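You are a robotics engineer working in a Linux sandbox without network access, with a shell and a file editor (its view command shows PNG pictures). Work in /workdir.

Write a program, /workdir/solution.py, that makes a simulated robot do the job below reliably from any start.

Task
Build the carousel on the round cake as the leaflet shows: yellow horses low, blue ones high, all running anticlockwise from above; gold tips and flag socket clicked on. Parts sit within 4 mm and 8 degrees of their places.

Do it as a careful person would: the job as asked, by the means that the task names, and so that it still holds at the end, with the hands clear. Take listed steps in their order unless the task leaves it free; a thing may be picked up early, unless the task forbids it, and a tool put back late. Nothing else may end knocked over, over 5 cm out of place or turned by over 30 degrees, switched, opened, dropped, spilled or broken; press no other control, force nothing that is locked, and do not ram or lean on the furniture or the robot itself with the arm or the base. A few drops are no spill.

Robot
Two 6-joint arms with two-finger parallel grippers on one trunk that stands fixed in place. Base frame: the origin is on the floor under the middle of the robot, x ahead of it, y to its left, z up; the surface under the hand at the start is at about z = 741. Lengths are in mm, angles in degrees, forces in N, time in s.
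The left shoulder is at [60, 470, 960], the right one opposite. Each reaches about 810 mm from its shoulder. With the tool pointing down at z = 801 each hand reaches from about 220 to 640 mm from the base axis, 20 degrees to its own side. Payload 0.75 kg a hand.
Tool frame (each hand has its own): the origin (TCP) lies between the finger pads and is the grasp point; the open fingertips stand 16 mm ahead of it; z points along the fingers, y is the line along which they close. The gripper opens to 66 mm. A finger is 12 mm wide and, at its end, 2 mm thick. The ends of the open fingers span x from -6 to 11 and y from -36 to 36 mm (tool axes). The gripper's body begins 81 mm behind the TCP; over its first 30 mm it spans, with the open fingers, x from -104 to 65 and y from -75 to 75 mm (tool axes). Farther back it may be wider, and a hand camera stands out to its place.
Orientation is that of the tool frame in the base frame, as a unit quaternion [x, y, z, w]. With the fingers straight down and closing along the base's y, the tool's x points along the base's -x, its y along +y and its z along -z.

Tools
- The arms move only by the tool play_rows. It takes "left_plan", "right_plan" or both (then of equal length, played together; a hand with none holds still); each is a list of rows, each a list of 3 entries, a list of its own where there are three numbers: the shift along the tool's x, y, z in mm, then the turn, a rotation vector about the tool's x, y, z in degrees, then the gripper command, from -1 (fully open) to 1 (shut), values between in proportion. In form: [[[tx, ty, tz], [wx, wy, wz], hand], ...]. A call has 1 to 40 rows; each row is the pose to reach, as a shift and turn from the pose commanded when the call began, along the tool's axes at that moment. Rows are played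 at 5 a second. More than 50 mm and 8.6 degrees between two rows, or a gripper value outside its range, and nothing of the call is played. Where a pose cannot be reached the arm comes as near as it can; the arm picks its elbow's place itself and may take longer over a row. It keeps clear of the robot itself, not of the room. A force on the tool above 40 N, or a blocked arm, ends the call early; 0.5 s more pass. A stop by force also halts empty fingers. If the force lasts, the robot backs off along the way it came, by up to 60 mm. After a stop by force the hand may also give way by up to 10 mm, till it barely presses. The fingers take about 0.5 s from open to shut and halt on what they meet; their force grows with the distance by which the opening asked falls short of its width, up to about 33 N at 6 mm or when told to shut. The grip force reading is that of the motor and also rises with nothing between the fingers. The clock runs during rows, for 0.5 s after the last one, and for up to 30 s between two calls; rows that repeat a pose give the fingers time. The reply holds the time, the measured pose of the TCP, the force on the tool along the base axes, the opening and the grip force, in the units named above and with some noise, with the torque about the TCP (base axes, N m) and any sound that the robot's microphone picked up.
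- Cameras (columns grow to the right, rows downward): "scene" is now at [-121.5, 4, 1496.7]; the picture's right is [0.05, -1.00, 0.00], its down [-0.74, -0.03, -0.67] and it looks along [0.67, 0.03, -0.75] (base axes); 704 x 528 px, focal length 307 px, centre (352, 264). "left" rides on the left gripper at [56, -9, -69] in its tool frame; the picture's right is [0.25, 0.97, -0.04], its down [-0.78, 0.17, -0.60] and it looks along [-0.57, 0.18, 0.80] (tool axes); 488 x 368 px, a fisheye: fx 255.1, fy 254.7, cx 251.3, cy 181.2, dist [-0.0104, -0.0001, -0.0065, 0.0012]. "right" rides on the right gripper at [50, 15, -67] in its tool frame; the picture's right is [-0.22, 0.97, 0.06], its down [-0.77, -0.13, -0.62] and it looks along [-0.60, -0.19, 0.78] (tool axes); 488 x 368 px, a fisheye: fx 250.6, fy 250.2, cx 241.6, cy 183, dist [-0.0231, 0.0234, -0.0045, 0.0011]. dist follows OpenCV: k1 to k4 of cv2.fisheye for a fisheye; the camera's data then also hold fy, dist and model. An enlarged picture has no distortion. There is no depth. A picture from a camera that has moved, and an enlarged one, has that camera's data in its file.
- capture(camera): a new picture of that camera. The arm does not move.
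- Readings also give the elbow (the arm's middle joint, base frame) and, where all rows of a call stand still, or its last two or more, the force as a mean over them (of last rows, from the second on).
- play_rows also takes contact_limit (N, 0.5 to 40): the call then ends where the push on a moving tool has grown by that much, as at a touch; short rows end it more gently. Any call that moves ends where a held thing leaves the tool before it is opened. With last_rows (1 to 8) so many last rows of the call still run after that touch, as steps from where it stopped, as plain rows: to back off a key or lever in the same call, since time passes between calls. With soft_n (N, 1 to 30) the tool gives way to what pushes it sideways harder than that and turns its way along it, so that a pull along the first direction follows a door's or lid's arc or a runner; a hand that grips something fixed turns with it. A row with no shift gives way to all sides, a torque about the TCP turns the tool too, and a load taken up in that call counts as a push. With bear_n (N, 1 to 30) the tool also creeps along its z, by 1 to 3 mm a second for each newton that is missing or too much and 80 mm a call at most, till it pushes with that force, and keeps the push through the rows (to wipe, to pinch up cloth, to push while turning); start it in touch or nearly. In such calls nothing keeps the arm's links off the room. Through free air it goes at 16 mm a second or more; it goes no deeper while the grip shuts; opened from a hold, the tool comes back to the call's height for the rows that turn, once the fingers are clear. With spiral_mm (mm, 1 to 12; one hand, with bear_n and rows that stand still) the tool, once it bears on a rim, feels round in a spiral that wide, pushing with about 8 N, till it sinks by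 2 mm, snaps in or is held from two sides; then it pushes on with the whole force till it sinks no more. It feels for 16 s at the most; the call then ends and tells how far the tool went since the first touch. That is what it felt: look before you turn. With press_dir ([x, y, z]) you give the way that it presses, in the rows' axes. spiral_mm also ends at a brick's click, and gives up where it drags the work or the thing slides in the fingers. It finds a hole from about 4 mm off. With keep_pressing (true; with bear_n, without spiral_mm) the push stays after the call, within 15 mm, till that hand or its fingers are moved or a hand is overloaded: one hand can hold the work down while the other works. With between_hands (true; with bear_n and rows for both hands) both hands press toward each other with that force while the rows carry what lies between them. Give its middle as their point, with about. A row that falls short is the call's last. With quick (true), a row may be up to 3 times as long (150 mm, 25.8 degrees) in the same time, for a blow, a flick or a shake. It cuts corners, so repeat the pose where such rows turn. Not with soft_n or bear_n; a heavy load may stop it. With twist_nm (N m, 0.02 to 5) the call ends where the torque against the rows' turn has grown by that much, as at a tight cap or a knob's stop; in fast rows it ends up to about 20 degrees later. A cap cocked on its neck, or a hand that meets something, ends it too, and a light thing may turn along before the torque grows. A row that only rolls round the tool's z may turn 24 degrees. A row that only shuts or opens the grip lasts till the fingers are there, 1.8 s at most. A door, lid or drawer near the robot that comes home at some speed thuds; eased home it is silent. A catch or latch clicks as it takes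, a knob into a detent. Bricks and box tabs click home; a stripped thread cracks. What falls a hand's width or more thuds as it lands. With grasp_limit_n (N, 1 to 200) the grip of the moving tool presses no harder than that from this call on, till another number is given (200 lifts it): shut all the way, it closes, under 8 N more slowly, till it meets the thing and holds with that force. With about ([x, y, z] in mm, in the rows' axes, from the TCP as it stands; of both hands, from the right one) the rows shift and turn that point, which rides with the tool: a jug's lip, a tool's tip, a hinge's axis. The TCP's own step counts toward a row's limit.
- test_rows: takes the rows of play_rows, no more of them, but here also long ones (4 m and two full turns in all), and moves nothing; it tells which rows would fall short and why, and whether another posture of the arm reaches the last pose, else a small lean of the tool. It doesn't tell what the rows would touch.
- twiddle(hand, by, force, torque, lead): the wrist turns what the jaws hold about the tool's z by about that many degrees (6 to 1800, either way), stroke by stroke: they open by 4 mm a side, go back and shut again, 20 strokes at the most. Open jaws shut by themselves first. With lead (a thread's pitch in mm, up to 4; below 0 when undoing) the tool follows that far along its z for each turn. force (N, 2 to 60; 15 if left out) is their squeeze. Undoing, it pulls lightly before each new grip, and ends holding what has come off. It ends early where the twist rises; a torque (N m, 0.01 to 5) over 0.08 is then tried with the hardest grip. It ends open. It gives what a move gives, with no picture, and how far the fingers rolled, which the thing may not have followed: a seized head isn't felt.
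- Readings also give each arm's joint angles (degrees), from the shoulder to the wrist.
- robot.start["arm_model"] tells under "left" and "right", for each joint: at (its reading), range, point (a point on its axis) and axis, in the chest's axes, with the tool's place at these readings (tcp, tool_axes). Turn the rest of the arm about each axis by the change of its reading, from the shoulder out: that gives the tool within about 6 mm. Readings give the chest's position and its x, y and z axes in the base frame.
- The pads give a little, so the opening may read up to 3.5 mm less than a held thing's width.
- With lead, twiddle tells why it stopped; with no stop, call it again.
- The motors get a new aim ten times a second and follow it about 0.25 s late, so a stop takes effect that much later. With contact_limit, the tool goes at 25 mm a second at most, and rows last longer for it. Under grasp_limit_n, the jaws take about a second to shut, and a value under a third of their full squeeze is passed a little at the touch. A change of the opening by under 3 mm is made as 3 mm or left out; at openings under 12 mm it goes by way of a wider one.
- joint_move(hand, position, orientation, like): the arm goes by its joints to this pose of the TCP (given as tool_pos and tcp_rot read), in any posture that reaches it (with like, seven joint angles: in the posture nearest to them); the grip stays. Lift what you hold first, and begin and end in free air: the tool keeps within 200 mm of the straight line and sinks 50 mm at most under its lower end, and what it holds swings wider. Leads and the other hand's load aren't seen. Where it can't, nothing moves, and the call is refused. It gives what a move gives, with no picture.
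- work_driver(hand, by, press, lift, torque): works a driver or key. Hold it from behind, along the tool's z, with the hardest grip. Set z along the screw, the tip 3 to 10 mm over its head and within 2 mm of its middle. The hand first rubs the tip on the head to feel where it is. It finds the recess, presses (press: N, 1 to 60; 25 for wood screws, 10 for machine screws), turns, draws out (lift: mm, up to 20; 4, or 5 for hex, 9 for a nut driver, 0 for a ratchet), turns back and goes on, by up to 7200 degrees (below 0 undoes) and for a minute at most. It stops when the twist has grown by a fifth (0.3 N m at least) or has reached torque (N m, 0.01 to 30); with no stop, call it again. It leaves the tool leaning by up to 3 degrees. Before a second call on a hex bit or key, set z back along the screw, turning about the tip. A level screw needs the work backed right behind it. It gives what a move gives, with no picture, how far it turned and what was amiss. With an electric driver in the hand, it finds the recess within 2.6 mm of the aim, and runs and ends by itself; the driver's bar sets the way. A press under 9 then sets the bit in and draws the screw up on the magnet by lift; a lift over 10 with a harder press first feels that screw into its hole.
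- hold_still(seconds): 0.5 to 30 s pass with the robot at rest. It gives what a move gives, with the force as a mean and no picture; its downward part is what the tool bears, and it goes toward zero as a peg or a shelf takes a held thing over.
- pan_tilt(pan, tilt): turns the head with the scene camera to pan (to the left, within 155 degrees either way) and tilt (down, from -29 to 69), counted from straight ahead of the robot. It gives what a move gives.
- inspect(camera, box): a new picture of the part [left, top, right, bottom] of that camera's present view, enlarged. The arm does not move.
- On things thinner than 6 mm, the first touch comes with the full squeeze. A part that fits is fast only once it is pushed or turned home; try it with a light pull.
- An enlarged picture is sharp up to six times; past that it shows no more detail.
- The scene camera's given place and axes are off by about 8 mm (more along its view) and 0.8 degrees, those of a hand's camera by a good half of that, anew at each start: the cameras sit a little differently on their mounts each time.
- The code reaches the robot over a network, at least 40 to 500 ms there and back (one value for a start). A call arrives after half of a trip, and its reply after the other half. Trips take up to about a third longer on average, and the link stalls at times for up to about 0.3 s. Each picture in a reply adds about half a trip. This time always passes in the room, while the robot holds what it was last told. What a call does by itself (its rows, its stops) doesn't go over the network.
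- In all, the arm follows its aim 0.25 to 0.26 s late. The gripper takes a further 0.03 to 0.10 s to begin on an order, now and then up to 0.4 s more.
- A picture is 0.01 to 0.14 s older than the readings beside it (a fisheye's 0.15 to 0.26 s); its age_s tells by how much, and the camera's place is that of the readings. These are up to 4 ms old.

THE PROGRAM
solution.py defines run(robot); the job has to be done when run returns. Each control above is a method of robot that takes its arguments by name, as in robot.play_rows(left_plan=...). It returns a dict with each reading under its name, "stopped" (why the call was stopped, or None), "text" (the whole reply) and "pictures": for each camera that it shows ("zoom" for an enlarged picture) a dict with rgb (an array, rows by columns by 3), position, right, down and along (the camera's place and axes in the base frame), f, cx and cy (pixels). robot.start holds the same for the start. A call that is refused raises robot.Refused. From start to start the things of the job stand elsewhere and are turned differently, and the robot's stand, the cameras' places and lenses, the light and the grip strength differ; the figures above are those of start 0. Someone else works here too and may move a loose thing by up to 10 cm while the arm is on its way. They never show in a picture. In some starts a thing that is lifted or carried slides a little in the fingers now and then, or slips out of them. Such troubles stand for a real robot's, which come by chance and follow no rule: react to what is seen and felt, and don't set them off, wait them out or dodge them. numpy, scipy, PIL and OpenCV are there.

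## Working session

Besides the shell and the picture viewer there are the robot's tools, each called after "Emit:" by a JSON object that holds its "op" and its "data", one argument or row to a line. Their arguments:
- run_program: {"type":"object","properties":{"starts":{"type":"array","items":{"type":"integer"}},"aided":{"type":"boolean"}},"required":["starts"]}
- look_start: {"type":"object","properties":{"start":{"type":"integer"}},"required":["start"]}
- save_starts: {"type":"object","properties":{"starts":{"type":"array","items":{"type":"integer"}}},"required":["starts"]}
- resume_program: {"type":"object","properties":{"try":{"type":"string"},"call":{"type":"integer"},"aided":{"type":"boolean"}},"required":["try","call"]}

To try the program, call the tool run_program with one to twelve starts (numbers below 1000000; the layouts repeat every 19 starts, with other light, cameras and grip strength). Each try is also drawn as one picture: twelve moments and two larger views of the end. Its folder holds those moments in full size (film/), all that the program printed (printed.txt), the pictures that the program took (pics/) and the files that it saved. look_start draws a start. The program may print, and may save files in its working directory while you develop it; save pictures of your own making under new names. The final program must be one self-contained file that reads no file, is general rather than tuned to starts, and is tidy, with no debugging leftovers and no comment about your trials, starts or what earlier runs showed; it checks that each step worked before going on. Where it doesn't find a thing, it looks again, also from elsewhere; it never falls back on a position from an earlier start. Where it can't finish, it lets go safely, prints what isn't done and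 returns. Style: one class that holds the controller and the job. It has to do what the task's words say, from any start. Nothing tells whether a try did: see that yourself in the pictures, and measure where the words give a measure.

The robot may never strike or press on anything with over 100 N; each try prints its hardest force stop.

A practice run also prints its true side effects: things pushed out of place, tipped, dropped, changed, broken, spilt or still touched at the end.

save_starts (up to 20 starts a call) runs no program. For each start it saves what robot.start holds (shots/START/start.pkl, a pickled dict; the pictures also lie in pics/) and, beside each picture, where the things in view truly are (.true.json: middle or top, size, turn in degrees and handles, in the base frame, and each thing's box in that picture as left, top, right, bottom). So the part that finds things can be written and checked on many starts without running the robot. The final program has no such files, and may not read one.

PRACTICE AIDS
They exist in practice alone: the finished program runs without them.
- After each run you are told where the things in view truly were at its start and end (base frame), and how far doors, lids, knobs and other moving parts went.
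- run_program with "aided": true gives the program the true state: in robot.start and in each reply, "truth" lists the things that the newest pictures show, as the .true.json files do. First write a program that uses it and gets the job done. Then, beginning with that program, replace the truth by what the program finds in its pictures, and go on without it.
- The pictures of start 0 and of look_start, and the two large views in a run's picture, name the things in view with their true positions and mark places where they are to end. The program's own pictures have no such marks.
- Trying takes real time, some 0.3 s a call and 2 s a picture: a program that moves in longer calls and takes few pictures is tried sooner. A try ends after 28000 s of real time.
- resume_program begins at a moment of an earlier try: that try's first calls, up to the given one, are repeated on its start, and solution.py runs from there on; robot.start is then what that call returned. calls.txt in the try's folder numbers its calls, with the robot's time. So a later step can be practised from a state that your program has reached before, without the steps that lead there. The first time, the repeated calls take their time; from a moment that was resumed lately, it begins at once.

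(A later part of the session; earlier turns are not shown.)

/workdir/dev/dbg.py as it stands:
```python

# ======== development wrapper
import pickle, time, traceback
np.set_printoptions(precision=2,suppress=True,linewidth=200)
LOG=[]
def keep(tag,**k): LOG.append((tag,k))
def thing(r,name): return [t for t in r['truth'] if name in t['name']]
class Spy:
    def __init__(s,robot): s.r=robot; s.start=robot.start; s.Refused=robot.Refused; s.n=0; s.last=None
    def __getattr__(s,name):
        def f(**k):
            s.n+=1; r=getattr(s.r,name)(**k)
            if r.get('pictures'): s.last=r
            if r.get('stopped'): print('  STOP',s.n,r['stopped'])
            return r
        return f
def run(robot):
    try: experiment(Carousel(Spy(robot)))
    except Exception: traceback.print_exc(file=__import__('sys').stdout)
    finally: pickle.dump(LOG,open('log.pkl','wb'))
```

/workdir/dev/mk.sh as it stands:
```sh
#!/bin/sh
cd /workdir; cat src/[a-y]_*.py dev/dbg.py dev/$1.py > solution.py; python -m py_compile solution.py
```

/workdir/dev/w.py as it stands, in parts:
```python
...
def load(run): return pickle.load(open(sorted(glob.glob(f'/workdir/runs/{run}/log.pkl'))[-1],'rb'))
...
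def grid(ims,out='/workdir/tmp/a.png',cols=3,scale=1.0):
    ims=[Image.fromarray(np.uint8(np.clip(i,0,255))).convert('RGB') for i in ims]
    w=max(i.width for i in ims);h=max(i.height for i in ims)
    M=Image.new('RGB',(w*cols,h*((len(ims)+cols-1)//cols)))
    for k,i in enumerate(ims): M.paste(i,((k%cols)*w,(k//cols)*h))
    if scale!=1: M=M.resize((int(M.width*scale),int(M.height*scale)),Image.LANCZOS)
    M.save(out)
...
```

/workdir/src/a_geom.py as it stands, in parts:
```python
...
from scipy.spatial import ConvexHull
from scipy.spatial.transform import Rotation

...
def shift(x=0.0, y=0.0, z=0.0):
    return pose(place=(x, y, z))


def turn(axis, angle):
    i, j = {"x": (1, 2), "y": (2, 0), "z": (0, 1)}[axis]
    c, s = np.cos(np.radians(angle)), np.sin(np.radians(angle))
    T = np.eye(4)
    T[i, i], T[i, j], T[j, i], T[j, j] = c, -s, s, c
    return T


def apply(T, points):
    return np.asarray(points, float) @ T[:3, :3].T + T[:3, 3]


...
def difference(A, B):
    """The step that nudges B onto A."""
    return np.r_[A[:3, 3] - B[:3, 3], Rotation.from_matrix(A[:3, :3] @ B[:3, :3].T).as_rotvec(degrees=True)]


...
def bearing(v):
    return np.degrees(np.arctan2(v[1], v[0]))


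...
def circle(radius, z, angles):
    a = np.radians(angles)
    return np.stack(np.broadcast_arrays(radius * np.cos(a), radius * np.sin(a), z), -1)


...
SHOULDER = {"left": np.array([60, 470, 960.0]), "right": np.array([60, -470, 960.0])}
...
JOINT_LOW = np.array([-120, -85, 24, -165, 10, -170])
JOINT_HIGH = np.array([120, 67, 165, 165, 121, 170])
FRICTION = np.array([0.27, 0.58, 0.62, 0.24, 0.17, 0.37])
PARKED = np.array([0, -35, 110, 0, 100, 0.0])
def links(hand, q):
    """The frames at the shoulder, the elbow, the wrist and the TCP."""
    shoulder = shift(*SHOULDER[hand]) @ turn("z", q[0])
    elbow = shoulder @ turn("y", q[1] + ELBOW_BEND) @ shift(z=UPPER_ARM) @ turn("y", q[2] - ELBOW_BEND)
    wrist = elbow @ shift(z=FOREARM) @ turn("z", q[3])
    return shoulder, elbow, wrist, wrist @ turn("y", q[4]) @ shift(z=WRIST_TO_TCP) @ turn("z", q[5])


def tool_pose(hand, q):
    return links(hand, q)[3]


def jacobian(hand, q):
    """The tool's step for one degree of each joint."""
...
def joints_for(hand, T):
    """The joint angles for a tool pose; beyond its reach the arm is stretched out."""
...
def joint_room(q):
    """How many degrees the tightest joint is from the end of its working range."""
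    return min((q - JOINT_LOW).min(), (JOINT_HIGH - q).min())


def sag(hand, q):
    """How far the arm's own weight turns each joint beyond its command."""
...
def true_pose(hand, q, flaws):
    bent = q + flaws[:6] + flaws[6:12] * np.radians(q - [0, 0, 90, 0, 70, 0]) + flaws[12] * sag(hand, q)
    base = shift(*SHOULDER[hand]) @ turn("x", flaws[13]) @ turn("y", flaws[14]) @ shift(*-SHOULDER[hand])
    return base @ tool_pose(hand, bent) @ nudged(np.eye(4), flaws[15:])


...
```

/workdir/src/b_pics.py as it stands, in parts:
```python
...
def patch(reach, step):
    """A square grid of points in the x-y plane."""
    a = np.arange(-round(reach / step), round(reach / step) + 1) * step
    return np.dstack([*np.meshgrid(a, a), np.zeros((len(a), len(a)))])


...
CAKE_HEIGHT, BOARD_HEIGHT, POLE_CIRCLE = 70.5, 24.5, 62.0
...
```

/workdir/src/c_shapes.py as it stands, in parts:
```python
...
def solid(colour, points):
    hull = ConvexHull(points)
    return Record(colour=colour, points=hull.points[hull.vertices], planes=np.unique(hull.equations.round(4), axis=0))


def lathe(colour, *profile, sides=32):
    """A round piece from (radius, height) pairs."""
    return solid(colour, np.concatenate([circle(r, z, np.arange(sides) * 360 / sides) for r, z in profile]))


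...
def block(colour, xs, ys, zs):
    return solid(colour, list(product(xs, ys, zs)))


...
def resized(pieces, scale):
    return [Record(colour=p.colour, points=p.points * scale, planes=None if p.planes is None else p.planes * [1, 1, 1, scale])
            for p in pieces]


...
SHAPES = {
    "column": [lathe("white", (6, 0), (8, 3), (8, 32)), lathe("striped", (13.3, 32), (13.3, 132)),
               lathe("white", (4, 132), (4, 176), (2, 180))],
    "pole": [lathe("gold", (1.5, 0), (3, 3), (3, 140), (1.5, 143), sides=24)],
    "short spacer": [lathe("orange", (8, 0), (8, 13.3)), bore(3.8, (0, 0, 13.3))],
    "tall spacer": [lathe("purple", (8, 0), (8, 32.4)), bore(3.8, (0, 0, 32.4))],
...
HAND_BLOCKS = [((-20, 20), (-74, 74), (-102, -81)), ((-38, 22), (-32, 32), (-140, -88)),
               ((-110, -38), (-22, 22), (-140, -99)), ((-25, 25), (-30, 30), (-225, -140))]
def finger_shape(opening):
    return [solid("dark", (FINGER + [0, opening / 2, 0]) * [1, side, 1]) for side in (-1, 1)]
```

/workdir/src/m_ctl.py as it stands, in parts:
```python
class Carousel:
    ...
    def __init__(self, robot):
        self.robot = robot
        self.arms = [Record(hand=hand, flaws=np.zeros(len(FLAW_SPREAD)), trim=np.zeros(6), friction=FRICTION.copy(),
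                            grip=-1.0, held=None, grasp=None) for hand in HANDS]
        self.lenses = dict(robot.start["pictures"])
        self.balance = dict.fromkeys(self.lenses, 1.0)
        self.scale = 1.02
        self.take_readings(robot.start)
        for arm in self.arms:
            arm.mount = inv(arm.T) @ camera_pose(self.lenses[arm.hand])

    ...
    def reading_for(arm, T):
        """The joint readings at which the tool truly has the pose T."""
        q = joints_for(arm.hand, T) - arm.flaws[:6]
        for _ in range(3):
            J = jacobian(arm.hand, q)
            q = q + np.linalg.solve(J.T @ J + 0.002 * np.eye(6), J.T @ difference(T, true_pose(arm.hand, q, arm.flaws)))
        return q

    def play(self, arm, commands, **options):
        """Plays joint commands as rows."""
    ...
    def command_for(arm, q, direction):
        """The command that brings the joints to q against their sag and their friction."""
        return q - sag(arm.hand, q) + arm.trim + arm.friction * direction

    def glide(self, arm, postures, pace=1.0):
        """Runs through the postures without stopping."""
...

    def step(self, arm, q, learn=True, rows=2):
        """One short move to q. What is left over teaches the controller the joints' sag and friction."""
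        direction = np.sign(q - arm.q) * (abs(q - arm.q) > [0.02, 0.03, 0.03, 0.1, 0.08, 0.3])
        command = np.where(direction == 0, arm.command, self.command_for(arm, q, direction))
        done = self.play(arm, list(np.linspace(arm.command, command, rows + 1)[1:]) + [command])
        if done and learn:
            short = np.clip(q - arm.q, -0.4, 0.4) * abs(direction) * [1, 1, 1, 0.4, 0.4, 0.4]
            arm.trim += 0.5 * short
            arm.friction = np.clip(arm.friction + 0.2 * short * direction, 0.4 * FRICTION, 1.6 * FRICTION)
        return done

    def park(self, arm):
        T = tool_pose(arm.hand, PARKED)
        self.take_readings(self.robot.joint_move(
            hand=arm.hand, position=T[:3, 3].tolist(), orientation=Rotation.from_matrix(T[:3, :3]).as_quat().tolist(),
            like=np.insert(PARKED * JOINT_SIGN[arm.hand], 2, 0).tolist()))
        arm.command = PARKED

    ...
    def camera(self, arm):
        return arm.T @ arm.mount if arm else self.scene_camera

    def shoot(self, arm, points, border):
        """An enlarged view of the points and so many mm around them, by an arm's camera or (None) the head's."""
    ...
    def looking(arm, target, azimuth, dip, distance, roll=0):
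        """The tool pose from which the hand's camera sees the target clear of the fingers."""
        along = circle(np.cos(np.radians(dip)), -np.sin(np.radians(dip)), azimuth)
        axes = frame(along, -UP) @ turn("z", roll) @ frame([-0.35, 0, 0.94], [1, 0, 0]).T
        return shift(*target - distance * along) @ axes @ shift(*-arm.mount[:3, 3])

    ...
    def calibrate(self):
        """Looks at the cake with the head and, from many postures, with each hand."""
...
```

Emit:
{"op": "run_program", "data": {
  "starts": [19,20],
  "aided": true
}}

```text
start 19: the program ran to its end; ended at 494 s after 193 calls; force stops 0; side effects: none; picture: runs/011_start19/film.png
truly, at the start (base frame, mm): round mint cake middle [489.0, 93.0, 779.0], turned 83.0 degrees; striped column middle [442.0, -189.0, 836.0], turned 117.0 degrees; carousel pole middle [512.0, 506.0, 818.0], turned -80.0 degrees; short spacer middle [466.0, 427.0, 772.0], turned -29.0 degrees; sugar horse middle [395.0, 431.0, 788.0], turned 153.0 degrees; carousel pole middle [523.0, 446.0, 818.0], turned -80.0 degrees; tall spacer middle [466.0, 486.0, 782.0], turned 106.0 degrees; sugar horse middle [318.0, 433.0, 788.0], turned 75.0 degrees; carousel pole middle [533.0, 390.0, 818.0], turned -80.0 degrees; short spacer middle [442.0, 383.0, 772.0], turned 142.0 degrees; sugar horse middle [337.0, 332.0, 788.0], turned -50.0 degrees; carousel pole middle [537.0, 337.0, 818.0], turned -80.0 degrees; tall spacer middle [456.0, 323.0, 782.0], turned 118.0 degrees; sugar horse middle [395.0, 324.0, 788.0], turned -50.0 degrees; carousel canopy middle [571.0, -260.0, 786.0], turned 77.0 degrees; sugar flag middle [457.0, -354.0, 773.0], turned -85.0 degrees
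truly, at the end (base frame, mm): round mint cake middle [489.0, 93.0, 779.0], turned 83.0 degrees; striped column middle [442.0, -189.0, 836.0], turned 117.0 degrees; carousel pole middle [512.0, 506.0, 818.0], turned -80.0 degrees; short spacer middle [466.0, 427.0, 772.0], turned -29.0 degrees; sugar horse middle [395.0, 431.0, 788.0], turned 153.0 degrees; carousel pole middle [523.0, 446.0, 818.0], turned -80.0 degrees; tall spacer middle [466.0, 486.0, 782.0], turned 106.0 degrees; sugar horse middle [318.0, 433.0, 788.0], turned 75.0 degrees; carousel pole middle [533.0, 390.0, 818.0], turned -80.0 degrees; short spacer middle [442.0, 383.0, 772.0], turned 142.0 degrees; sugar horse middle [337.0, 332.0, 788.0], turned -50.0 degrees; carousel pole middle [537.0, 337.0, 818.0], turned -80.0 degrees; tall spacer middle [456.0, 323.0, 782.0], turned 118.0 degrees; sugar horse middle [395.0, 324.0, 788.0], turned -50.0 degrees; carousel canopy middle [571.0, -260.0, 786.0], turned 77.0 degrees; sugar flag middle [457.0, -354.0, 773.0], turned -85.0 degrees
cake [ 1.04 -0.67  0.67] scale 0.9974 1.0 cpu 6 64
1 [1.02 1.15 1.2  0.76 0.6  1.17 0.64 0.46 1.17 0.49 0.57 1.44] [-0.04  0.1  -0.12  0.01  0.06 -0.15] [0.24 0.64 0.48 0.12 0.16 0.3 ]
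3 [1.1  0.82 0.61 0.75 0.65 0.66 0.73 0.91 1.13 0.83 0.61 1.12] [ 0.06  0.1   0.07 -0.16  0.1   0.02] [0.34 0.64 0.39 0.19 0.09 0.34]
10 [0.61 0.59 1.08 0.87 0.76 1.32 1.02 0.49 1.34 0.7  0.78 1.25] [ 0.    0.12 -0.18 -0.23  0.31  0.17] [0.29 0.62 0.38 0.12 0.07 0.21]
30 [0.59 1.03 0.58 1.07 0.61 1.8  0.57 0.71 0.91 0.76 0.78 1.89] [-0.11  0.12 -0.16  0.03  0.28 -0.11] [0.29 0.58 0.35 0.13 0.09 0.18]

start 20: the program ran to its end; ended at 529 s after 193 calls; force stops 0; side effects: none; picture: runs/011_start20/film.png
truly, at the start (base frame, mm): round mint cake middle [458.0, -52.0, 769.0], turned 98.0 degrees; striped column middle [467.0, -253.0, 826.0], turned 116.0 degrees; carousel pole middle [646.0, 241.0, 807.0], turned -115.0 degrees; short spacer middle [559.0, 239.0, 762.0], turned 2.0 degrees; sugar horse middle [456.0, 303.0, 778.0], turned -118.0 degrees; carousel pole middle [618.0, 190.0, 807.0], turned -153.0 degrees; tall spacer middle [568.0, 289.0, 772.0], turned 26.0 degrees; sugar horse middle [378.0, 189.0, 778.0], turned 97.0 degrees; carousel pole middle [597.0, 134.0, 807.0], turned -132.0 degrees; short spacer middle [515.0, 143.0, 762.0], turned -107.0 degrees; sugar horse middle [512.0, 290.0, 778.0], turned -62.0 degrees; carousel pole middle [570.0, 88.0, 807.0], turned -115.0 degrees; tall spacer middle [520.0, 106.0, 772.0], turned -135.0 degrees; sugar horse middle [439.0, 187.0, 778.0], turned -135.0 degrees; carousel canopy middle [548.0, -369.0, 776.0], turned -67.0 degrees; sugar flag middle [401.0, -403.0, 763.0], turned -111.0 degrees
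truly, at the end (base frame, mm): round mint cake middle [458.0, -52.0, 769.0], turned 98.0 degrees; striped column middle [467.0, -253.0, 826.0], turned 116.0 degrees; carousel pole middle [646.0, 241.0, 807.0], turned -115.0 degrees; short spacer middle [559.0, 239.0, 762.0], turned 2.0 degrees; sugar horse middle [456.0, 303.0, 778.0], turned -118.0 degrees; carousel pole middle [618.0, 190.0, 807.0], turned -153.0 degrees; tall spacer middle [568.0, 289.0, 772.0], turned 26.0 degrees; sugar horse middle [378.0, 189.0, 778.0], turned 97.0 degrees; carousel pole middle [597.0, 134.0, 807.0], turned -132.0 degrees; short spacer middle [515.0, 143.0, 762.0], turned -107.0 degrees; sugar horse middle [512.0, 290.0, 778.0], turned -62.0 degrees; carousel pole middle [570.0, 88.0, 807.0], turned -115.0 degrees; tall spacer middle [520.0, 106.0, 772.0], turned -135.0 degrees; sugar horse middle [439.0, 187.0, 778.0], turned -135.0 degrees; carousel canopy middle [548.0, -369.0, 776.0], turned -67.0 degrees; sugar flag middle [401.0, -403.0, 763.0], turned -111.0 degrees
cake [ 0.97 -1.64  2.71] scale 0.984 0.9914 cpu 5 64
1 [0.67 0.92 1.62 0.5  0.61 1.34 0.69 0.72 2.15 0.67 0.86 1.2 ] [-0.04 -0.23  0.54 -0.02 -0.06 -0.04] [0.27 0.78 0.34 0.11 0.09 0.31]
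3 [0.89 0.73 1.93 0.79 0.98 1.33 0.59 0.78 1.39 0.77 0.79 1.46] [-0.06 -0.1   0.14  0.11  0.07 -0.06] [0.29 0.87 0.35 0.12 0.08 0.26]
10 [0.55 0.48 0.94 0.64 0.88 1.66 0.51 0.66 1.03 0.62 0.67 0.9 ] [-0.06 -0.16  0.17  0.01  0.14 -0.16] [0.26 0.77 0.37 0.1  0.1  0.19]
30 [1.   0.88 2.   0.83 0.77 1.73 0.88 0.79 2.03 0.65 0.68 2.15] [-0.07 -0.22  0.29  0.07 -0.01 -0.2 ] [0.28 0.86 0.25 0.1  0.12 0.15]
```

```bash
cd /workdir/dev && cat > p1.py <<'E'
from w import *
import matplotlib; matplotlib.use('Agg'); import matplotlib.pyplot as plt
L=[k for t,k in load(sys.argv[1]) if t=='step'][int(sys.argv[2]):int(sys.argv[3])]
fig,ax=plt.subplots(6,1,figsize=(17,13))
for j in range(6):
    ax[j].plot([k['goal'][j] for k in L],'k-');ax[j].plot([k['q'][j] for k in L],'b.-');ax[j].plot([k['c'][j]+sag('left',k['q'])[j] for k in L],'r.-',lw=.5);ax[j].grid()
plt.tight_layout();plt.savefig('../tmp/a.png',dpi=90)
E
python p1.py 011_start20 0 128
```

```text
Traceback (most recent call last):
  File "/workdir/dev/p1.py", line 2, in <module>
    import matplotlib; matplotlib.use('Agg'); import matplotlib.pyplot as plt
    ^^^^^^^^^^^^^^^^^
ModuleNotFoundError: No module named 'matplotlib'
```

View /workdir/tmp/a.png

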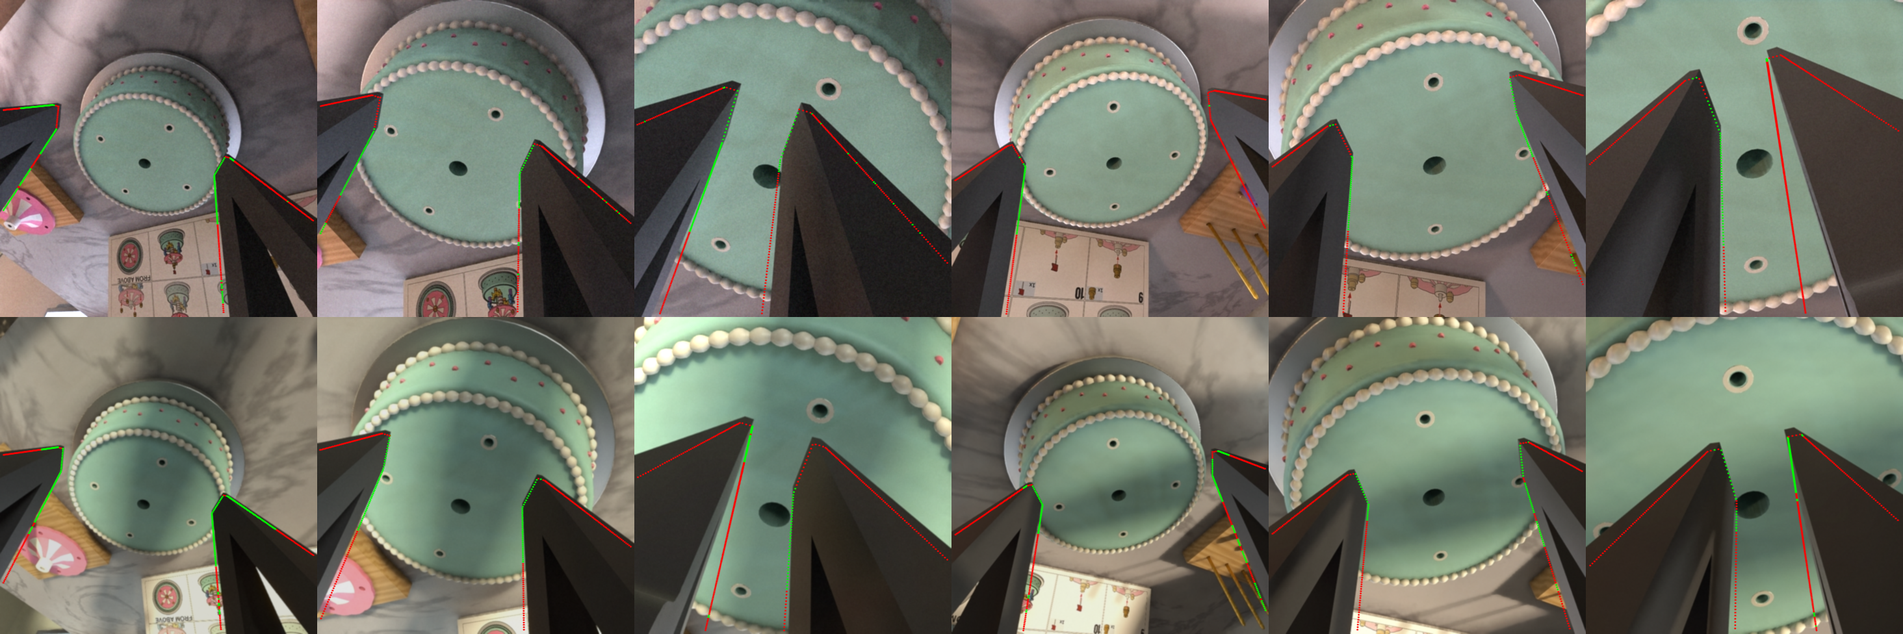

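```bash
cd /workdir/dev && cat >> w.py <<'E'
def plot(series,w=1400,h=170,tick=.5):
    im=np.full((h,w,3),255,np.uint8); lo=min(np.min(s) for s in series); hi=max(np.max(s) for s in series)+1e-6
    Y=lambda v:h-5-(np.array(v)-lo)/(hi-lo)*(h-10)
    for g in np.arange(np.ceil(lo/tick)*tick,hi,tick): im[int(Y(g))]=215; cv2.putText(im,f'{g:.1f}',(0,int(Y(g))),0,.35,(0,0,0))
    for s,c in zip(series,[(0,0,0),(0,0,255),(255,90,90),(0,160,0)]):
        P=np.int32(np.c_[np.linspace(30,w-5,len(s)),Y(s)]); cv2.polylines(im,[P],False,c,1,cv2.LINE_AA)
        for p in P: cv2.circle(im,tuple(p),2,c,-1)
    im[-1]=0; return im
E
cat > p1.py <<'E'
from w import *
L=[k for t,k in load(sys.argv[1]) if t=='step'][int(sys.argv[2]):int(sys.argv[3])]
grid([plot([[k['goal'][j] for k in L],[k['q'][j] for k in L],[k['c'][j]+sag('left',k['q'])[j] for k in L]]) for j in range(6)],cols=1)
E
python p1.py 011_start20 0 128
```

```text
(no output)
```

View /workdir/tmp/a.png

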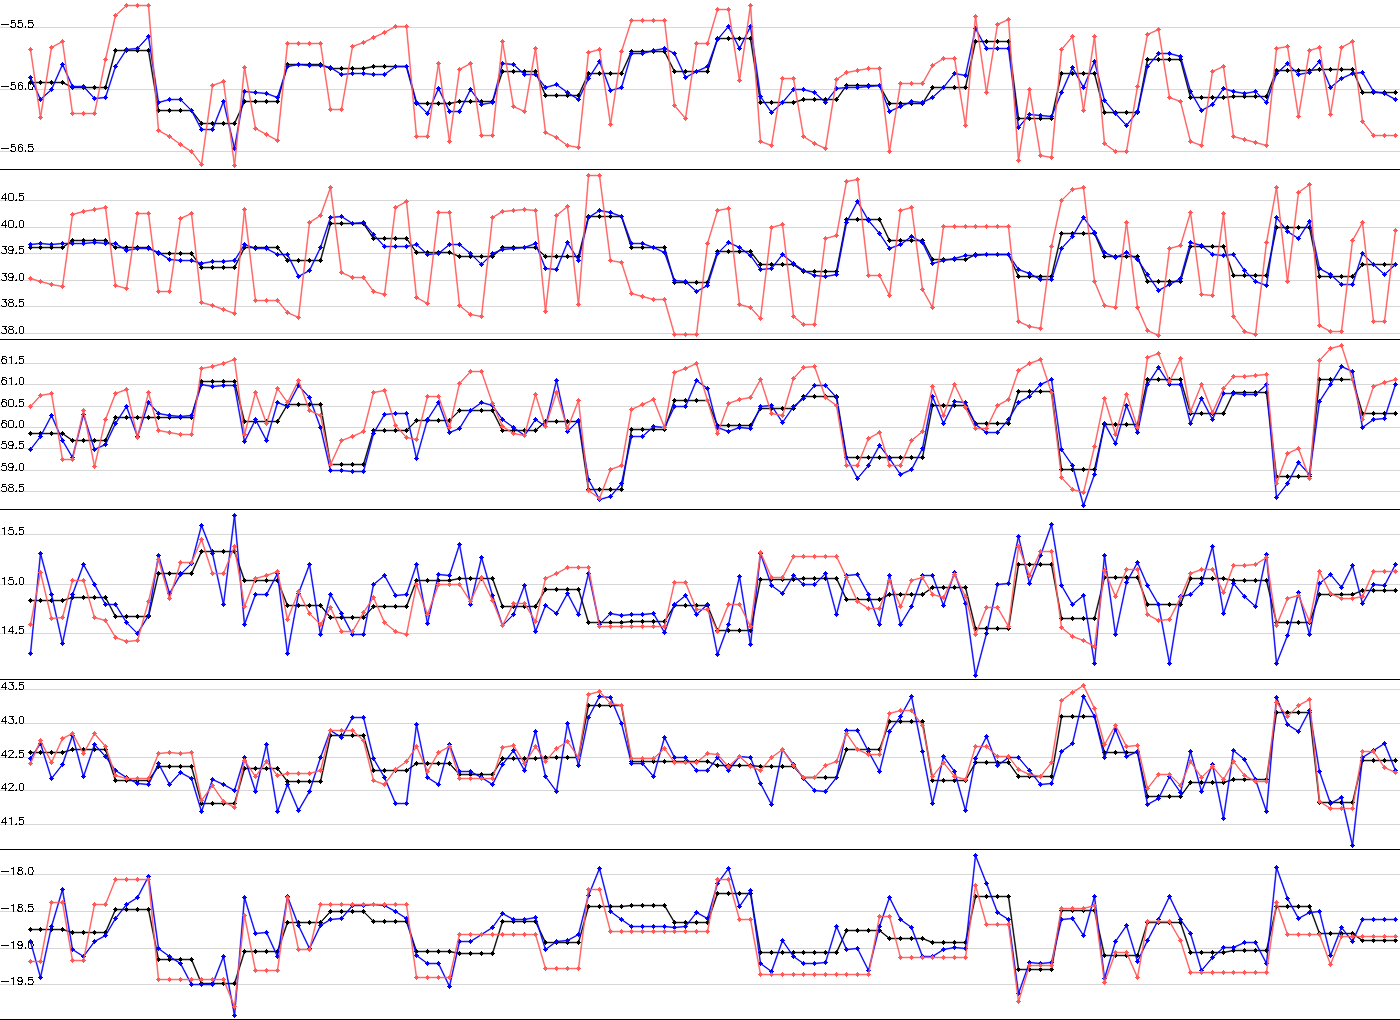

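```bash
cd /workdir/dev && python - <<'E'
from w import *
R=[]
for s in ('011_start19','011_start20'):
    for t,k in load(s):
        d=difference(tool_pose('left',k['c']),tool_pose('left',k['c0']))
        R.append([norm(d[:3]),norm(d[3:]),k['rows'],*((k['q']-k['q0'])-(k['c']-k['c0'])*.6)[3:5]])
R=np.array(R)
for a,b in zip([0,.3,.7,1.2,2,3,5,8,12],[.3,.7,1.2,2,3,5,8,12,40]):
    m=(R[:,0]>=a)&(R[:,0]<b); print(a,b,m.sum(),R[m,1].mean().round(2),np.sqrt((R[m,3:]**2).mean(0)))
for r in (1,3,10,30): m=(R[:,2]==r)&(R[:,0]>4); print(r,np.sqrt((R[m,3:]**2).mean(0)))
E
cat > x2.py <<'E'
def experiment(c):
    arm=c.arms[0]; c.park(arm); P=np.array([450,0,980.]); T0=shift(*P)@turn('z',bearing(P-SHOULDER['left'])+10)@turn('y',140)
    c.glide(arm,[joints_for('left',T0)])
    # all joints driven one way, so that none sticks
    for size,d in [(.3,[1,1,-2,-3,3,3]),(-.1,[1,1,-2,-3,3,3]),(.04,[1,1,-2,-3,3,3]),(-.15,[1,1,-3,-4,3,3]),(.3,[1,.5,1,1,1,1]),(-.1,[1,1,1,1,1,1])]:
        d=np.array(d)*size; c.play(arm,[arm.command+np.sign(d)*[.8,1.8,1.8,.8,.8,1]]*2); R=[];c0=arm.command
        for i in range(20):
            c.play(arm,[arm.command+d]*2); R.append(arm.q-arm.command-sag('left',arm.q))
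        R=np.array(R); J=jacobian('left',arm.q); X=(R-R.mean(0))@J.T; keep('ramp',R=R,X=X)
        print(size,'step',norm((J@d).reshape(2,3),axis=1),'sd',R.std(0),'cart',X.std(0),'diff',np.diff(X,axis=0).std(0))
    A=arm.command; B=A+[1,2,2,1,1,1]; R=[]
    for i in range(8):
        c.play(arm,[B]*2); c.play(arm,[A]*2); R.append(arm.q-A)
    R=np.array(R); print('repeat',R.std(0),((R-R.mean(0))@J.T).std(0))
E
./mk.sh x2
```

```text
0 0.3 3 0.11 [0.15 0.14]
0.3 0.7 7 0.26 [0.35 0.17]
0.7 1.2 21 0.27 [0.33 0.23]
1.2 2 15 0.45 [0.31 0.2 ]
2 3 1 0.2 [0.42 0.26]
3 5 19 0.42 [0.43 0.32]
5 8 60 0.63 [0.38 0.34]
8 12 60 0.83 [0.44 0.32]
12 40 70 1.52 [0.43 0.35]
1 [0.45 0.27]
3 [0.32 0.38]
10 [0.42 0.32]
30 [0.45 0.37]
```

Emit:
{"op": "run_program", "data": {
  "starts": [20],
  "aided": true
}}

```text
start 20: the program ran to its end; ended at 179 s after 144 calls; force stops 0; side effects: none; picture: runs/012_start20/film.png
truly, at the start (base frame, mm): round mint cake middle [458.0, -52.0, 769.0], turned 98.0 degrees; striped column middle [467.0, -253.0, 826.0], turned 116.0 degrees; carousel pole middle [646.0, 241.0, 807.0], turned -115.0 degrees; short spacer middle [559.0, 239.0, 762.0], turned 2.0 degrees; sugar horse middle [456.0, 303.0, 778.0], turned -118.0 degrees; carousel pole middle [618.0, 190.0, 807.0], turned -153.0 degrees; tall spacer middle [568.0, 289.0, 772.0], turned 26.0 degrees; sugar horse middle [378.0, 189.0, 778.0], turned 97.0 degrees; carousel pole middle [597.0, 134.0, 807.0], turned -132.0 degrees; short spacer middle [515.0, 143.0, 762.0], turned -107.0 degrees; sugar horse middle [512.0, 290.0, 778.0], turned -62.0 degrees; carousel pole middle [570.0, 88.0, 807.0], turned -115.0 degrees; tall spacer middle [520.0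, 106.0, 772.0], turned -135.0 degrees; sugar horse middle [439.0, 187.0, 778.0], turned -135.0 degrees; carousel canopy middle [548.0, -369.0, 776.0], turned -67.0 degrees; sugar flag middle [401.0, -403.0, 763.0], turned -111.0 degrees
truly, at the end (base frame, mm): round mint cake middle [458.0, -52.0, 769.0], turned 98.0 degrees; striped column middle [467.0, -253.0, 826.0], turned 116.0 degrees; carousel pole middle [646.0, 241.0, 807.0], turned -115.0 degrees; short spacer middle [559.0, 239.0, 762.0], turned 2.0 degrees; sugar horse middle [456.0, 303.0, 778.0], turned -118.0 degrees; carousel pole middle [618.0, 190.0, 807.0], turned -153.0 degrees; tall spacer middle [568.0, 289.0, 772.0], turned 26.0 degrees; sugar horse middle [378.0, 189.0, 778.0], turned 97.0 degrees; carousel pole middle [597.0, 134.0, 807.0], turned -132.0 degrees; short spacer middle [515.0, 143.0, 762.0], turned -107.0 degrees; sugar horse middle [512.0, 290.0, 778.0], turned -62.0 degrees; carousel pole middle [570.0, 88.0, 807.0], turned -115.0 degrees; tall spacer middle [520.0, 106.0, 772.0], turned -135.0 degrees; sugar horse middle [439.0, 187.0, 778.0], turned -135.0 degrees; carousel canopy middle [548.0, -369.0, 776.0], turned -67.0 degrees; sugar flag middle [401.0, -403.0, 763.0], turned -111.0 degrees
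0.3 step [0.71 0.88] sd [0.07 0.12 0.21 0.21 0.21 0.25] cart [0.45 0.55 0.44 0.16 0.14 0.16] diff [0.51 0.51 0.61 0.21 0.16 0.24]
-0.1 step [0.38 0.27] sd [0.05 0.1  0.22 0.19 0.29 0.22] cart [0.34 0.33 0.36 0.12 0.16 0.14] diff [0.45 0.45 0.49 0.19 0.27 0.17]
0.04 step [0.13 0.11] sd [0.06 0.11 0.22 0.15 0.19 0.26] cart [0.25 0.56 0.39 0.06 0.09 0.17] diff [0.29 0.34 0.35 0.03 0.11 0.04]
-0.15 step [0.71 0.38] sd [0.07 0.12 0.29 0.24 0.27 0.2 ] cart [0.56 0.46 0.57 0.14 0.17 0.1 ] diff [0.65 0.4  0.62 0.18 0.27 0.12]
0.3 step [5.79 0.9 ] sd [0.07 0.07 0.2  0.17 0.15 0.23] cart [0.53 0.69 0.68 0.13 0.13 0.14] diff [0.55 0.53 0.85 0.1  0.2  0.12]
-0.1 step [2.33 0.35] sd [0.07 0.12 0.18 0.2  0.21 0.16] cart [0.67 0.66 1.17 0.22 0.2  0.05] diff [0.81 0.96 1.53 0.34 0.24 0.08]
repeat [0.08 0.15 0.24 0.12 0.21 0.21] [0.65 0.63 0.96 0.13 0.11 0.11]
```

```bash
cd /workdir/dev && cat > s1.py <<'E'
from w import *
def trial(P,seed):
    rng=np.random.default_rng(seed); h='left'
    fr=FRICTION*rng.uniform(.7,1.3,6)*[1,1,.9,.9,.8,1]; off=rng.normal(0,[.02,.12,.12,.1,.1,.1])
    p=np.array([rng.uniform(400,520),rng.uniform(-60,100),960]); T0=shift(*p)@turn('z',bearing(p-SHOULDER[h])+rng.uniform(-25,25))@turn('y',135)
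    q=joints_for(h,T0)+rng.normal(0,.15,6); trim=np.zeros(6); F=FRICTION*P['f']; E=[]; J=jacobian(h,q); Ji=inv(J); last=q
    if q[2]<28: return None
    for i in range(14):
        T=shift(z=-P['dz']*max(0,i-3))@T0; g=joints_for(h,T); e=g-q
        d=np.clip(e/(np.array([.07,.12,.2,.2,.2,.3])*P['w']),-1,1)
        c=g+trim+F*d+Ji@rng.normal(0,[.5]*3+[.15]*3)+off
        q0=q; q=np.clip(q,c-fr,c+fr)
        expect=np.clip(q0,g+F*d-F,g+F*d+F) if P['m'] else g
        s=np.clip(expect-q,-.5,.5); trim+=P['a']*s; F=F+P['b']*s*d
        E.append(difference(tool_pose(h,q),T)[:3])
    return E
for P in [dict(w=w,a=a,b=b,f=f,m=m,dz=2) for w in (.3,1,2) for a,b in ((0,0),(.15,0),(.3,0),(.15,.1)) for f in (.9,) for m in (0,)]:
    E=np.array([e for e in (trial(P,s) for s in range(80)) if e]); r=lambda x:np.sqrt((x**2).mean())
    print(P,'hover xy %.2f z %.2f | descent xy %.2f z %.2f'%(r(E[:,2:4,:2]),r(E[:,2:4,2]),r(E[:,7:,:2]),r(E[:,7:,2])))
E
python s1.py
```

```text
{'w': 0.3, 'a': 0, 'b': 0, 'f': 0.9, 'm': 0, 'dz': 2} hover xy 0.63 z 1.31 | descent xy 0.70 z 1.91
{'w': 0.3, 'a': 0.15, 'b': 0, 'f': 0.9, 'm': 0, 'dz': 2} hover xy 0.63 z 1.34 | descent xy 0.62 z 1.29
{'w': 0.3, 'a': 0.3, 'b': 0, 'f': 0.9, 'm': 0, 'dz': 2} hover xy 0.62 z 1.28 | descent xy 0.62 z 1.23
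{'w': 0.3, 'a': 0.15, 'b': 0.1, 'f': 0.9, 'm': 0, 'dz': 2} hover xy 0.61 z 1.27 | descent xy 0.55 z 1.11
{'w': 1, 'a': 0, 'b': 0, 'f': 0.9, 'm': 0, 'dz': 2} hover xy 0.59 z 0.99 | descent xy 0.68 z 1.91
{'w': 1, 'a': 0.15, 'b': 0, 'f': 0.9, 'm': 0, 'dz': 2} hover xy 0.59 z 0.99 | descent xy 0.62 z 1.38
{'w': 1, 'a': 0.3, 'b': 0, 'f': 0.9, 'm': 0, 'dz': 2} hover xy 0.61 z 1.00 | descent xy 0.62 z 1.33
{'w': 1, 'a': 0.15, 'b': 0.1, 'f': 0.9, 'm': 0, 'dz': 2} hover xy 0.59 z 1.01 | descent xy 0.60 z 1.28
{'w': 2, 'a': 0, 'b': 0, 'f': 0.9, 'm': 0, 'dz': 2} hover xy 0.67 z 1.22 | descent xy 0.74 z 2.13
{'w': 2, 'a': 0.15, 'b': 0, 'f': 0.9, 'm': 0, 'dz': 2} hover xy 0.65 z 1.19 | descent xy 0.65 z 1.65
{'w': 2, 'a': 0.3, 'b': 0, 'f': 0.9, 'm': 0, 'dz': 2} hover xy 0.64 z 1.19 | descent xy 0.65 z 1.56
{'w': 2, 'a': 0.15, 'b': 0.1, 'f': 0.9, 'm': 0, 'dz': 2} hover xy 0.64 z 1.19 | descent xy 0.64 z 1.53
```

```bash
cd /workdir/src && python - <<'E'
p='m_ctl.py'; s=open(p).read()
a=s.index('    def step('); b=s.index('    def park(')
s=s[:a]+'''    def step(self, arm, T, learn=True):
        """One short move to the pose T. What is left over teaches the controller the joints' sag and friction."""
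        q = self.reading_for(arm, T)
        direction = np.clip((q - arm.q) / [0.05, 0.08, 0.14, 0.14, 0.14, 0.2], -1, 1)
        command = self.command_for(arm, q, direction)
        done = self.play(arm, [(arm.command + command) / 2, command, command])
        if done and learn:
            short = np.clip(q - arm.q, -0.5, 0.5)
            arm.trim = np.clip(arm.trim + 0.2 * short, -0.6, 0.6)
            arm.friction = np.clip(arm.friction + 0.08 * short * direction, 0.5 * FRICTION, 1.5 * FRICTION)
        return done

'''+s[b:]
s=s.replace("friction=FRICTION.copy()","friction=0.9 * FRICTION")
open(p,'w').write(s)
p='c_shapes.py'; s=open(p).read()
s+='''
def palm_shape(mount):
    """The hand behind the fingers, with its camera."""
    box = apply(mount, list(product((-16, 16), (-14, 14), (-22, 2))))
    return [block("dark", *sides) for sides in HAND_BLOCKS] + [solid("dark", box)]

'''
open(p,'w').write(s)
E
cat > e_room.py <<'E'

# ---------------------------------------------------------------- free space, as a map of heights

CELL, MAP_CORNER, MAP_SIZE = 1.5, np.array([-60.0, -800.0]), np.array([680, 1070])
MARGINS = (0, 1.5, 3, 4.5, 6, 9, 13.5)


def skin(pieces, spacing):
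    """Points spread over the surface of the pieces."""
    found = []
    for piece in pieces:
        if piece.planes is not None:
            for triangle in piece.points[ConvexHull(piece.points).simplices]:
                n = int(1.5 * norm(triangle - triangle[[1, 2, 0]], axis=1).max() / spacing) + 1
                found.append(np.array([(i, j, n - i - j) for i in range(n + 1) for j in range(n + 1 - i)]) / n @ triangle)
    points = np.concatenate([piece.points for piece in pieces] + found)
    return points[np.unique(np.floor(points / spacing), axis=0, return_index=True)[1]]


def cells_of(points):
    return np.clip(np.rint((points[..., :2] - MAP_CORNER) / CELL).astype(int), 0, MAP_SIZE - 1)


def height_map(bodies, ground):
    """The ground's heights with the bodies standing on it."""
    heights = np.array(np.broadcast_to(ground, MAP_SIZE), np.float32, order="C")
    for body in bodies:
        for piece in body.pieces:
            if piece.planes is None:
                continue
            cells = cells_of(apply(body.T, piece.points))
            window = tuple(slice(low, high + 1) for low, high in zip(cells.min(0), cells.max(0)))
            x, y = (index * CELL + corner for index, corner in zip(np.ogrid[window], MAP_CORNER))
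            bottom, top = -np.inf, np.inf
            for a, b, c, d in piece.planes @ inv(body.T):
                if c < 0:
                    bottom = np.maximum(bottom, (a * x + b * y + d) / (1e-6 - c))
                else:
                    top = np.minimum(top, -(a * x + b * y + d) / (1e-6 + c))
            heights[window] = np.maximum(heights[window], np.where(top >= bottom, top, 0))
    return heights


def with_margins(heights):
    """One map for each of the MARGINS, with everything grown by that much."""
    discs = [np.uint8(norm(patch(margin, CELL), axis=2) <= margin + 0.3) for margin in MARGINS]
    return np.dstack([cv2.dilate(heights, disc) + margin for disc, margin in zip(discs, MARGINS)])


def clearance(maps, points):
    """The widest margin that all the points keep; below zero where they are inside something."""
    i, j = cells_of(points).T
    kept = np.sum(np.all(maps[i, j] < points[:, 2:], 0))
    return MARGINS[kept - 1] if kept else -1.0

E
cat > n_travel.py <<'E'
    # ------------------------------------------------------------ travelling

    def hand_body(self, arm):
        return Record(T=arm.T, pieces=finger_shape(arm.opening) + arm.palm)

    def finger_points(self, opening):
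        one = self.finger_skin + [0, opening / 2, 0]
        return np.r_[one, one * [1, -1, 1]]

    def other(self, arm):
        return self.arms[arm is self.arms[0]]

    def space(self, without=()):
        """The maps of free space, leaving out what is held and the given parts."""
        left_out = [*without, *(arm.held for arm in self.arms)]
        return with_margins(height_map([p for p in [self.cake, *self.parts] if not any(p is x for x in left_out)], self.ground))

    def arm_points(self, arm, q):
        _, elbow, wrist, _ = links(arm.hand, q)
        return np.r_[apply(true_pose(arm.hand, q, arm.flaws), np.r_[arm.palm_skin[::12], self.finger_points(66)[::12]]),
                     np.linspace(elbow[:3, 3], wrist[:3, 3], 10)]

    def arms_apart(self, arm, q, other_q):
        return cdist(self.arm_points(arm, q), self.arm_points(self.other(arm), other_q)).min() > 45

    def route(self, arm, goal):
        """Postures that lead to the goal: up as far as needed, across, and down."""
        maps = self.space()
        points = np.r_[arm.palm_skin, self.finger_points(arm.opening)]
        if arm.held:
            points = np.r_[points, apply(arm.grasp, self.skins[arm.held.kind])]

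        def room(q):
            return clearance(maps, apply(true_pose(arm.hand, q, arm.flaws), points))

        def ladder(q):
            rungs, T = [q], tool_pose(arm.hand, q)
            for height in range(20, 300, 20):
                rung = np.clip(joints_for(arm.hand, shift(z=height) @ T), np.minimum(JOINT_LOW, q), np.maximum(JOINT_HIGH, q))
                if abs(rung - rungs[-1]).max() > 30 or room(rung) < min(room(q), 6):
                    break
                rungs.append(rung)
            return rungs

        up, down = ladder(arm.q), ladder(goal)
        choices = sorted(product(range(len(up)), range(len(down))), key=sum)
        for margin, by_way_of in product((13.5, 9), ([], [PARKED])):
            for i, j in choices:
                corners = [up[i], *by_way_of, down[j]]
                way = np.concatenate([np.linspace(a, b, int(max(abs(b - a) / [1.2, 1.2, 1.5, 4, 4, 6])) + 2)
                                      for a, b in zip(corners, corners[1:])])
                if (all(room(q) >= margin for q in [*corners, *way[::6], *way])
                        and all(self.arms_apart(arm, q, self.other(arm).q) for q in way[3::3])):
                    return up[1:i + 1] + by_way_of + down[j::-1]
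        return None

    def travel(self, arm, goal):
        way = self.route(arm, goal)
        if way is None and abs(self.other(arm).q - PARKED).max() > 5 and not self.other(arm).held:
            self.glide(self.other(arm), self.route(self.other(arm), PARKED) or [])
            way = self.route(arm, goal)
        return way is not None and self.glide(arm, way) and abs(arm.q - goal).max() < 4

    def build_models(self):
        self.shapes = {kind: resized(pieces, self.scale) for kind, pieces in SHAPES.items()}
        self.skins = {kind: skin(pieces, 4) for kind, pieces in self.shapes.items()}
        self.finger_skin = skin(finger_shape(0)[1:], 5)
        for arm in self.arms:
            arm.palm = palm_shape(arm.mount)
            arm.palm_skin = skin(arm.palm, 8)
        self.cake.pieces = resized(CAKE_SHAPE, self.scale)
        self.table = self.cake.T[2, 3] - CAKE_HEIGHT * self.scale
        self.parts = []
        self.ground = height_map([Record(T=np.eye(4), pieces=STAND_SHAPE)], self.table)

E
cat >> c_shapes.py <<'E'

CAKE_SHAPE = [lathe("mint", (100, -CAKE_HEIGHT), (100, 5)), lathe("white", (116, -CAKE_HEIGHT), (116, 12 - CAKE_HEIGHT))]
STAND_SHAPE = [block("dark", (-100, 215), (-620, 620), (0, 838)),
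               *[solid("dark", lathe("dark", (105, -900), (105, 60)).points + place) for place in SHOULDER.values()]]

E
sed -i 's/^from scipy.spatial.transform/from scipy.spatial.distance import cdist\n&/' a_geom.py
cd ../dev && cat >> dbg.py <<'E'
_mv=make_view
def make_view(picture,T,balance=1.0):
    v=_mv(picture,T,balance); v.raw=dict(rgb=picture['rgb'],f=picture['f'],cx=picture['cx'],cy=picture['cy']); v.balance=balance; return v
def pv(v): return (v.raw,v.T.copy(),v.balance)
E
cat > x3.py <<'E'
def experiment(c):
    c.calibrate(); c.build_models(); ck=thing(c.robot.start,'cake')[0]; keep('cal',scale=c.scale,true=ck['size'][0]/232,cake=c.cake.T,mount=[a.mount for a in c.arms]); print(c.scale,c.cake.T[:3,3])
    L,R=c.arms
    v=c.shoot(None,[420,-280,780],130); keep('scene',v=pv(v)); tr=c.robot.last['truth']+c.robot.start['truth']
    def get(n,i=0): return [t for t in tr if n in t['name']][i]
    for arm,t,b in [(R,get('column'),100),(R,get('tip'),16),(R,get('socket'),28),(R,get('flag'),32),(R,get('canopy'),85),(L,get('horse',1),40),(L,get('horse',2),40),(L,get('short',1),16),(L,get('tall',1),24),(L,get('carousel pole',3),78)]:
        P=np.array(t['centre'],float); az=bearing(P-SHOULDER[arm.hand]); n=0
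        for sw,dips in [(-60,(15,25,35)),(-25,(15,25,35,45)),(15,(50,60)),(60,(15,25,35))]:
            for dip,dist in product(dips,(130+b*.6,190+b*.6)):
                q=joints_for(arm.hand,c.looking(arm,P,az+sw,dip,dist))
                if joint_room(q)>0 and c.route(arm,q) is not None and c.travel(arm,q):
                    keep('part',t=t,v=pv(c.shoot(arm,P,b+4)),hand=arm.T,w=arm.opening); n+=1; print(t['name'],sw,dip,dist); break
        c.travel(arm,PARKED) if t['name'].endswith('canopy') else 0
    P=np.array([400,-60,1120.]); c.travel(L,joints_for('left',c.looking(L,P,-70,5,300)))
    for az,tilt,roll in [(20,60,0),(20,80,90),(70,85,0)]:
        T=shift(*P)@turn('z',az)@turn('y',180-tilt)@turn('z',roll)@shift(z=70); print(c.travel(R,joints_for('right',T)))
        keep('hand',v=pv(c.shoot(L,P,125)),hand=R.T,w=R.opening); keep('hand',v=pv(c.shoot(L,c.camera(R)[:3,3],55)),hand=R.T,w=R.opening)
E
./mk.sh x3
```

```text
(no output)
```

Emit:
{"op": "run_program", "data": {
  "starts": [27],
  "aided": true
}}

```text
start 27: the program ran to its end; ended at 102 s after 65 calls; force stops 0; side effects: none; picture: runs/013_start27/film.png
truly, at the start (base frame, mm): round mint cake middle [510.0, -9.0, 769.0], turned 178.0 degrees; striped column middle [361.0, -254.0, 825.0], turned 87.0 degrees; carousel pole middle [671.0, 396.0, 807.0], turned -99.0 degrees; short spacer middle [569.0, 346.0, 762.0], turned 170.0 degrees; sugar horse middle [466.0, 395.0, 777.0], turned -94.0 degrees; carousel pole middle [663.0, 337.0, 807.0], turned -72.0 degrees; tall spacer middle [580.0, 402.0, 771.0], turned 155.0 degrees; sugar horse middle [509.0, 391.0, 777.0], turned 79.0 degrees; carousel pole middle [654.0, 282.0, 807.0], turned -65.0 degrees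; short spacer middle [594.0, 288.0, 762.0], turned -141.0 degrees; sugar horse middle [491.0, 269.0, 777.0], turned 119.0 degrees; carousel pole middle [639.0, 228.0, 807.0], turned -90.0 degrees; tall spacer middle [566.0, 263.0, 771.0], turned -178.0 degrees; sugar horse middle [437.0, 288.0, 777.0], turned -84.0 degrees; carousel canopy middle [471.0, -336.0, 776.0], turned -79.0 degrees; sugar flag middle [345.0, -417.0, 762.0], turned -83.0 degrees
truly, at the end (base frame, mm): round mint cake middle [510.0, -9.0, 769.0], turned 178.0 degrees; striped column middle [361.0, -254.0, 825.0], turned 87.0 degrees; carousel pole middle [671.0, 396.0, 807.0], turned -99.0 degrees; short spacer middle [569.0, 346.0, 762.0], turned 170.0 degrees; sugar horse middle [466.0, 395.0, 777.0], turned -94.0 degrees; carousel pole middle [663.0, 337.0, 807.0], turned -72.0 degrees; tall spacer middle [580.0, 402.0, 771.0], turned 155.0 degrees; sugar horse middle [509.0, 391.0, 777.0], turned 79.0 degrees; carousel pole middle [654.0, 282.0, 807.0], turned -65.0 degrees; short spacer middle [594.0, 288.0, 762.0], turned -141.0 degrees; sugar horse middle [491.0, 269.0, 777.0], turned 119.0 degrees; carousel pole middle [639.0, 228.0, 807.0], turned -90.0 degrees; tall spacer middle [566.0, 263.0, 771.0], turned -178.0 degrees; sugar horse middle [437.0, 288.0, 777.0], turned -84.0 degrees; carousel canopy middle [471.0, -336.0, 776.0], turned -79.0 degrees; sugar flag middle [345.0, -417.0, 762.0], turned -83.0 degrees
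0.9908359816971678 [517.78  -4.86 800.82]
Traceback (most recent call last):
  File "solution.py", line 904, in run
    try: experiment(Carousel(Spy(robot)))
         ~~~~~~~~~~^^^^^^^^^^^^^^^^^^^^^^
  File "solution.py", line 916, in experiment
    for arm,t,b in [(R,get('column'),100),(R,get('tip'),16),(R,get('socket'),28),(R,get('flag'),32),(R,get('canopy'),85),(L,get('horse',1),40),(L,get('horse',2),40),(L,get('short',1),16),(L,get('tall',1),24),(L,get('carousel pole',3),78)]:
                                             ~~~^^^^^^^
  File "solution.py", line 915, in get
    def get(n,i=0): return [t for t in tr if n in t['name']][i]
                           ~~~~~~~~~~~~~~~~~~~~~~~~~~~~~~~~~^^^
IndexError: list index out of range
```

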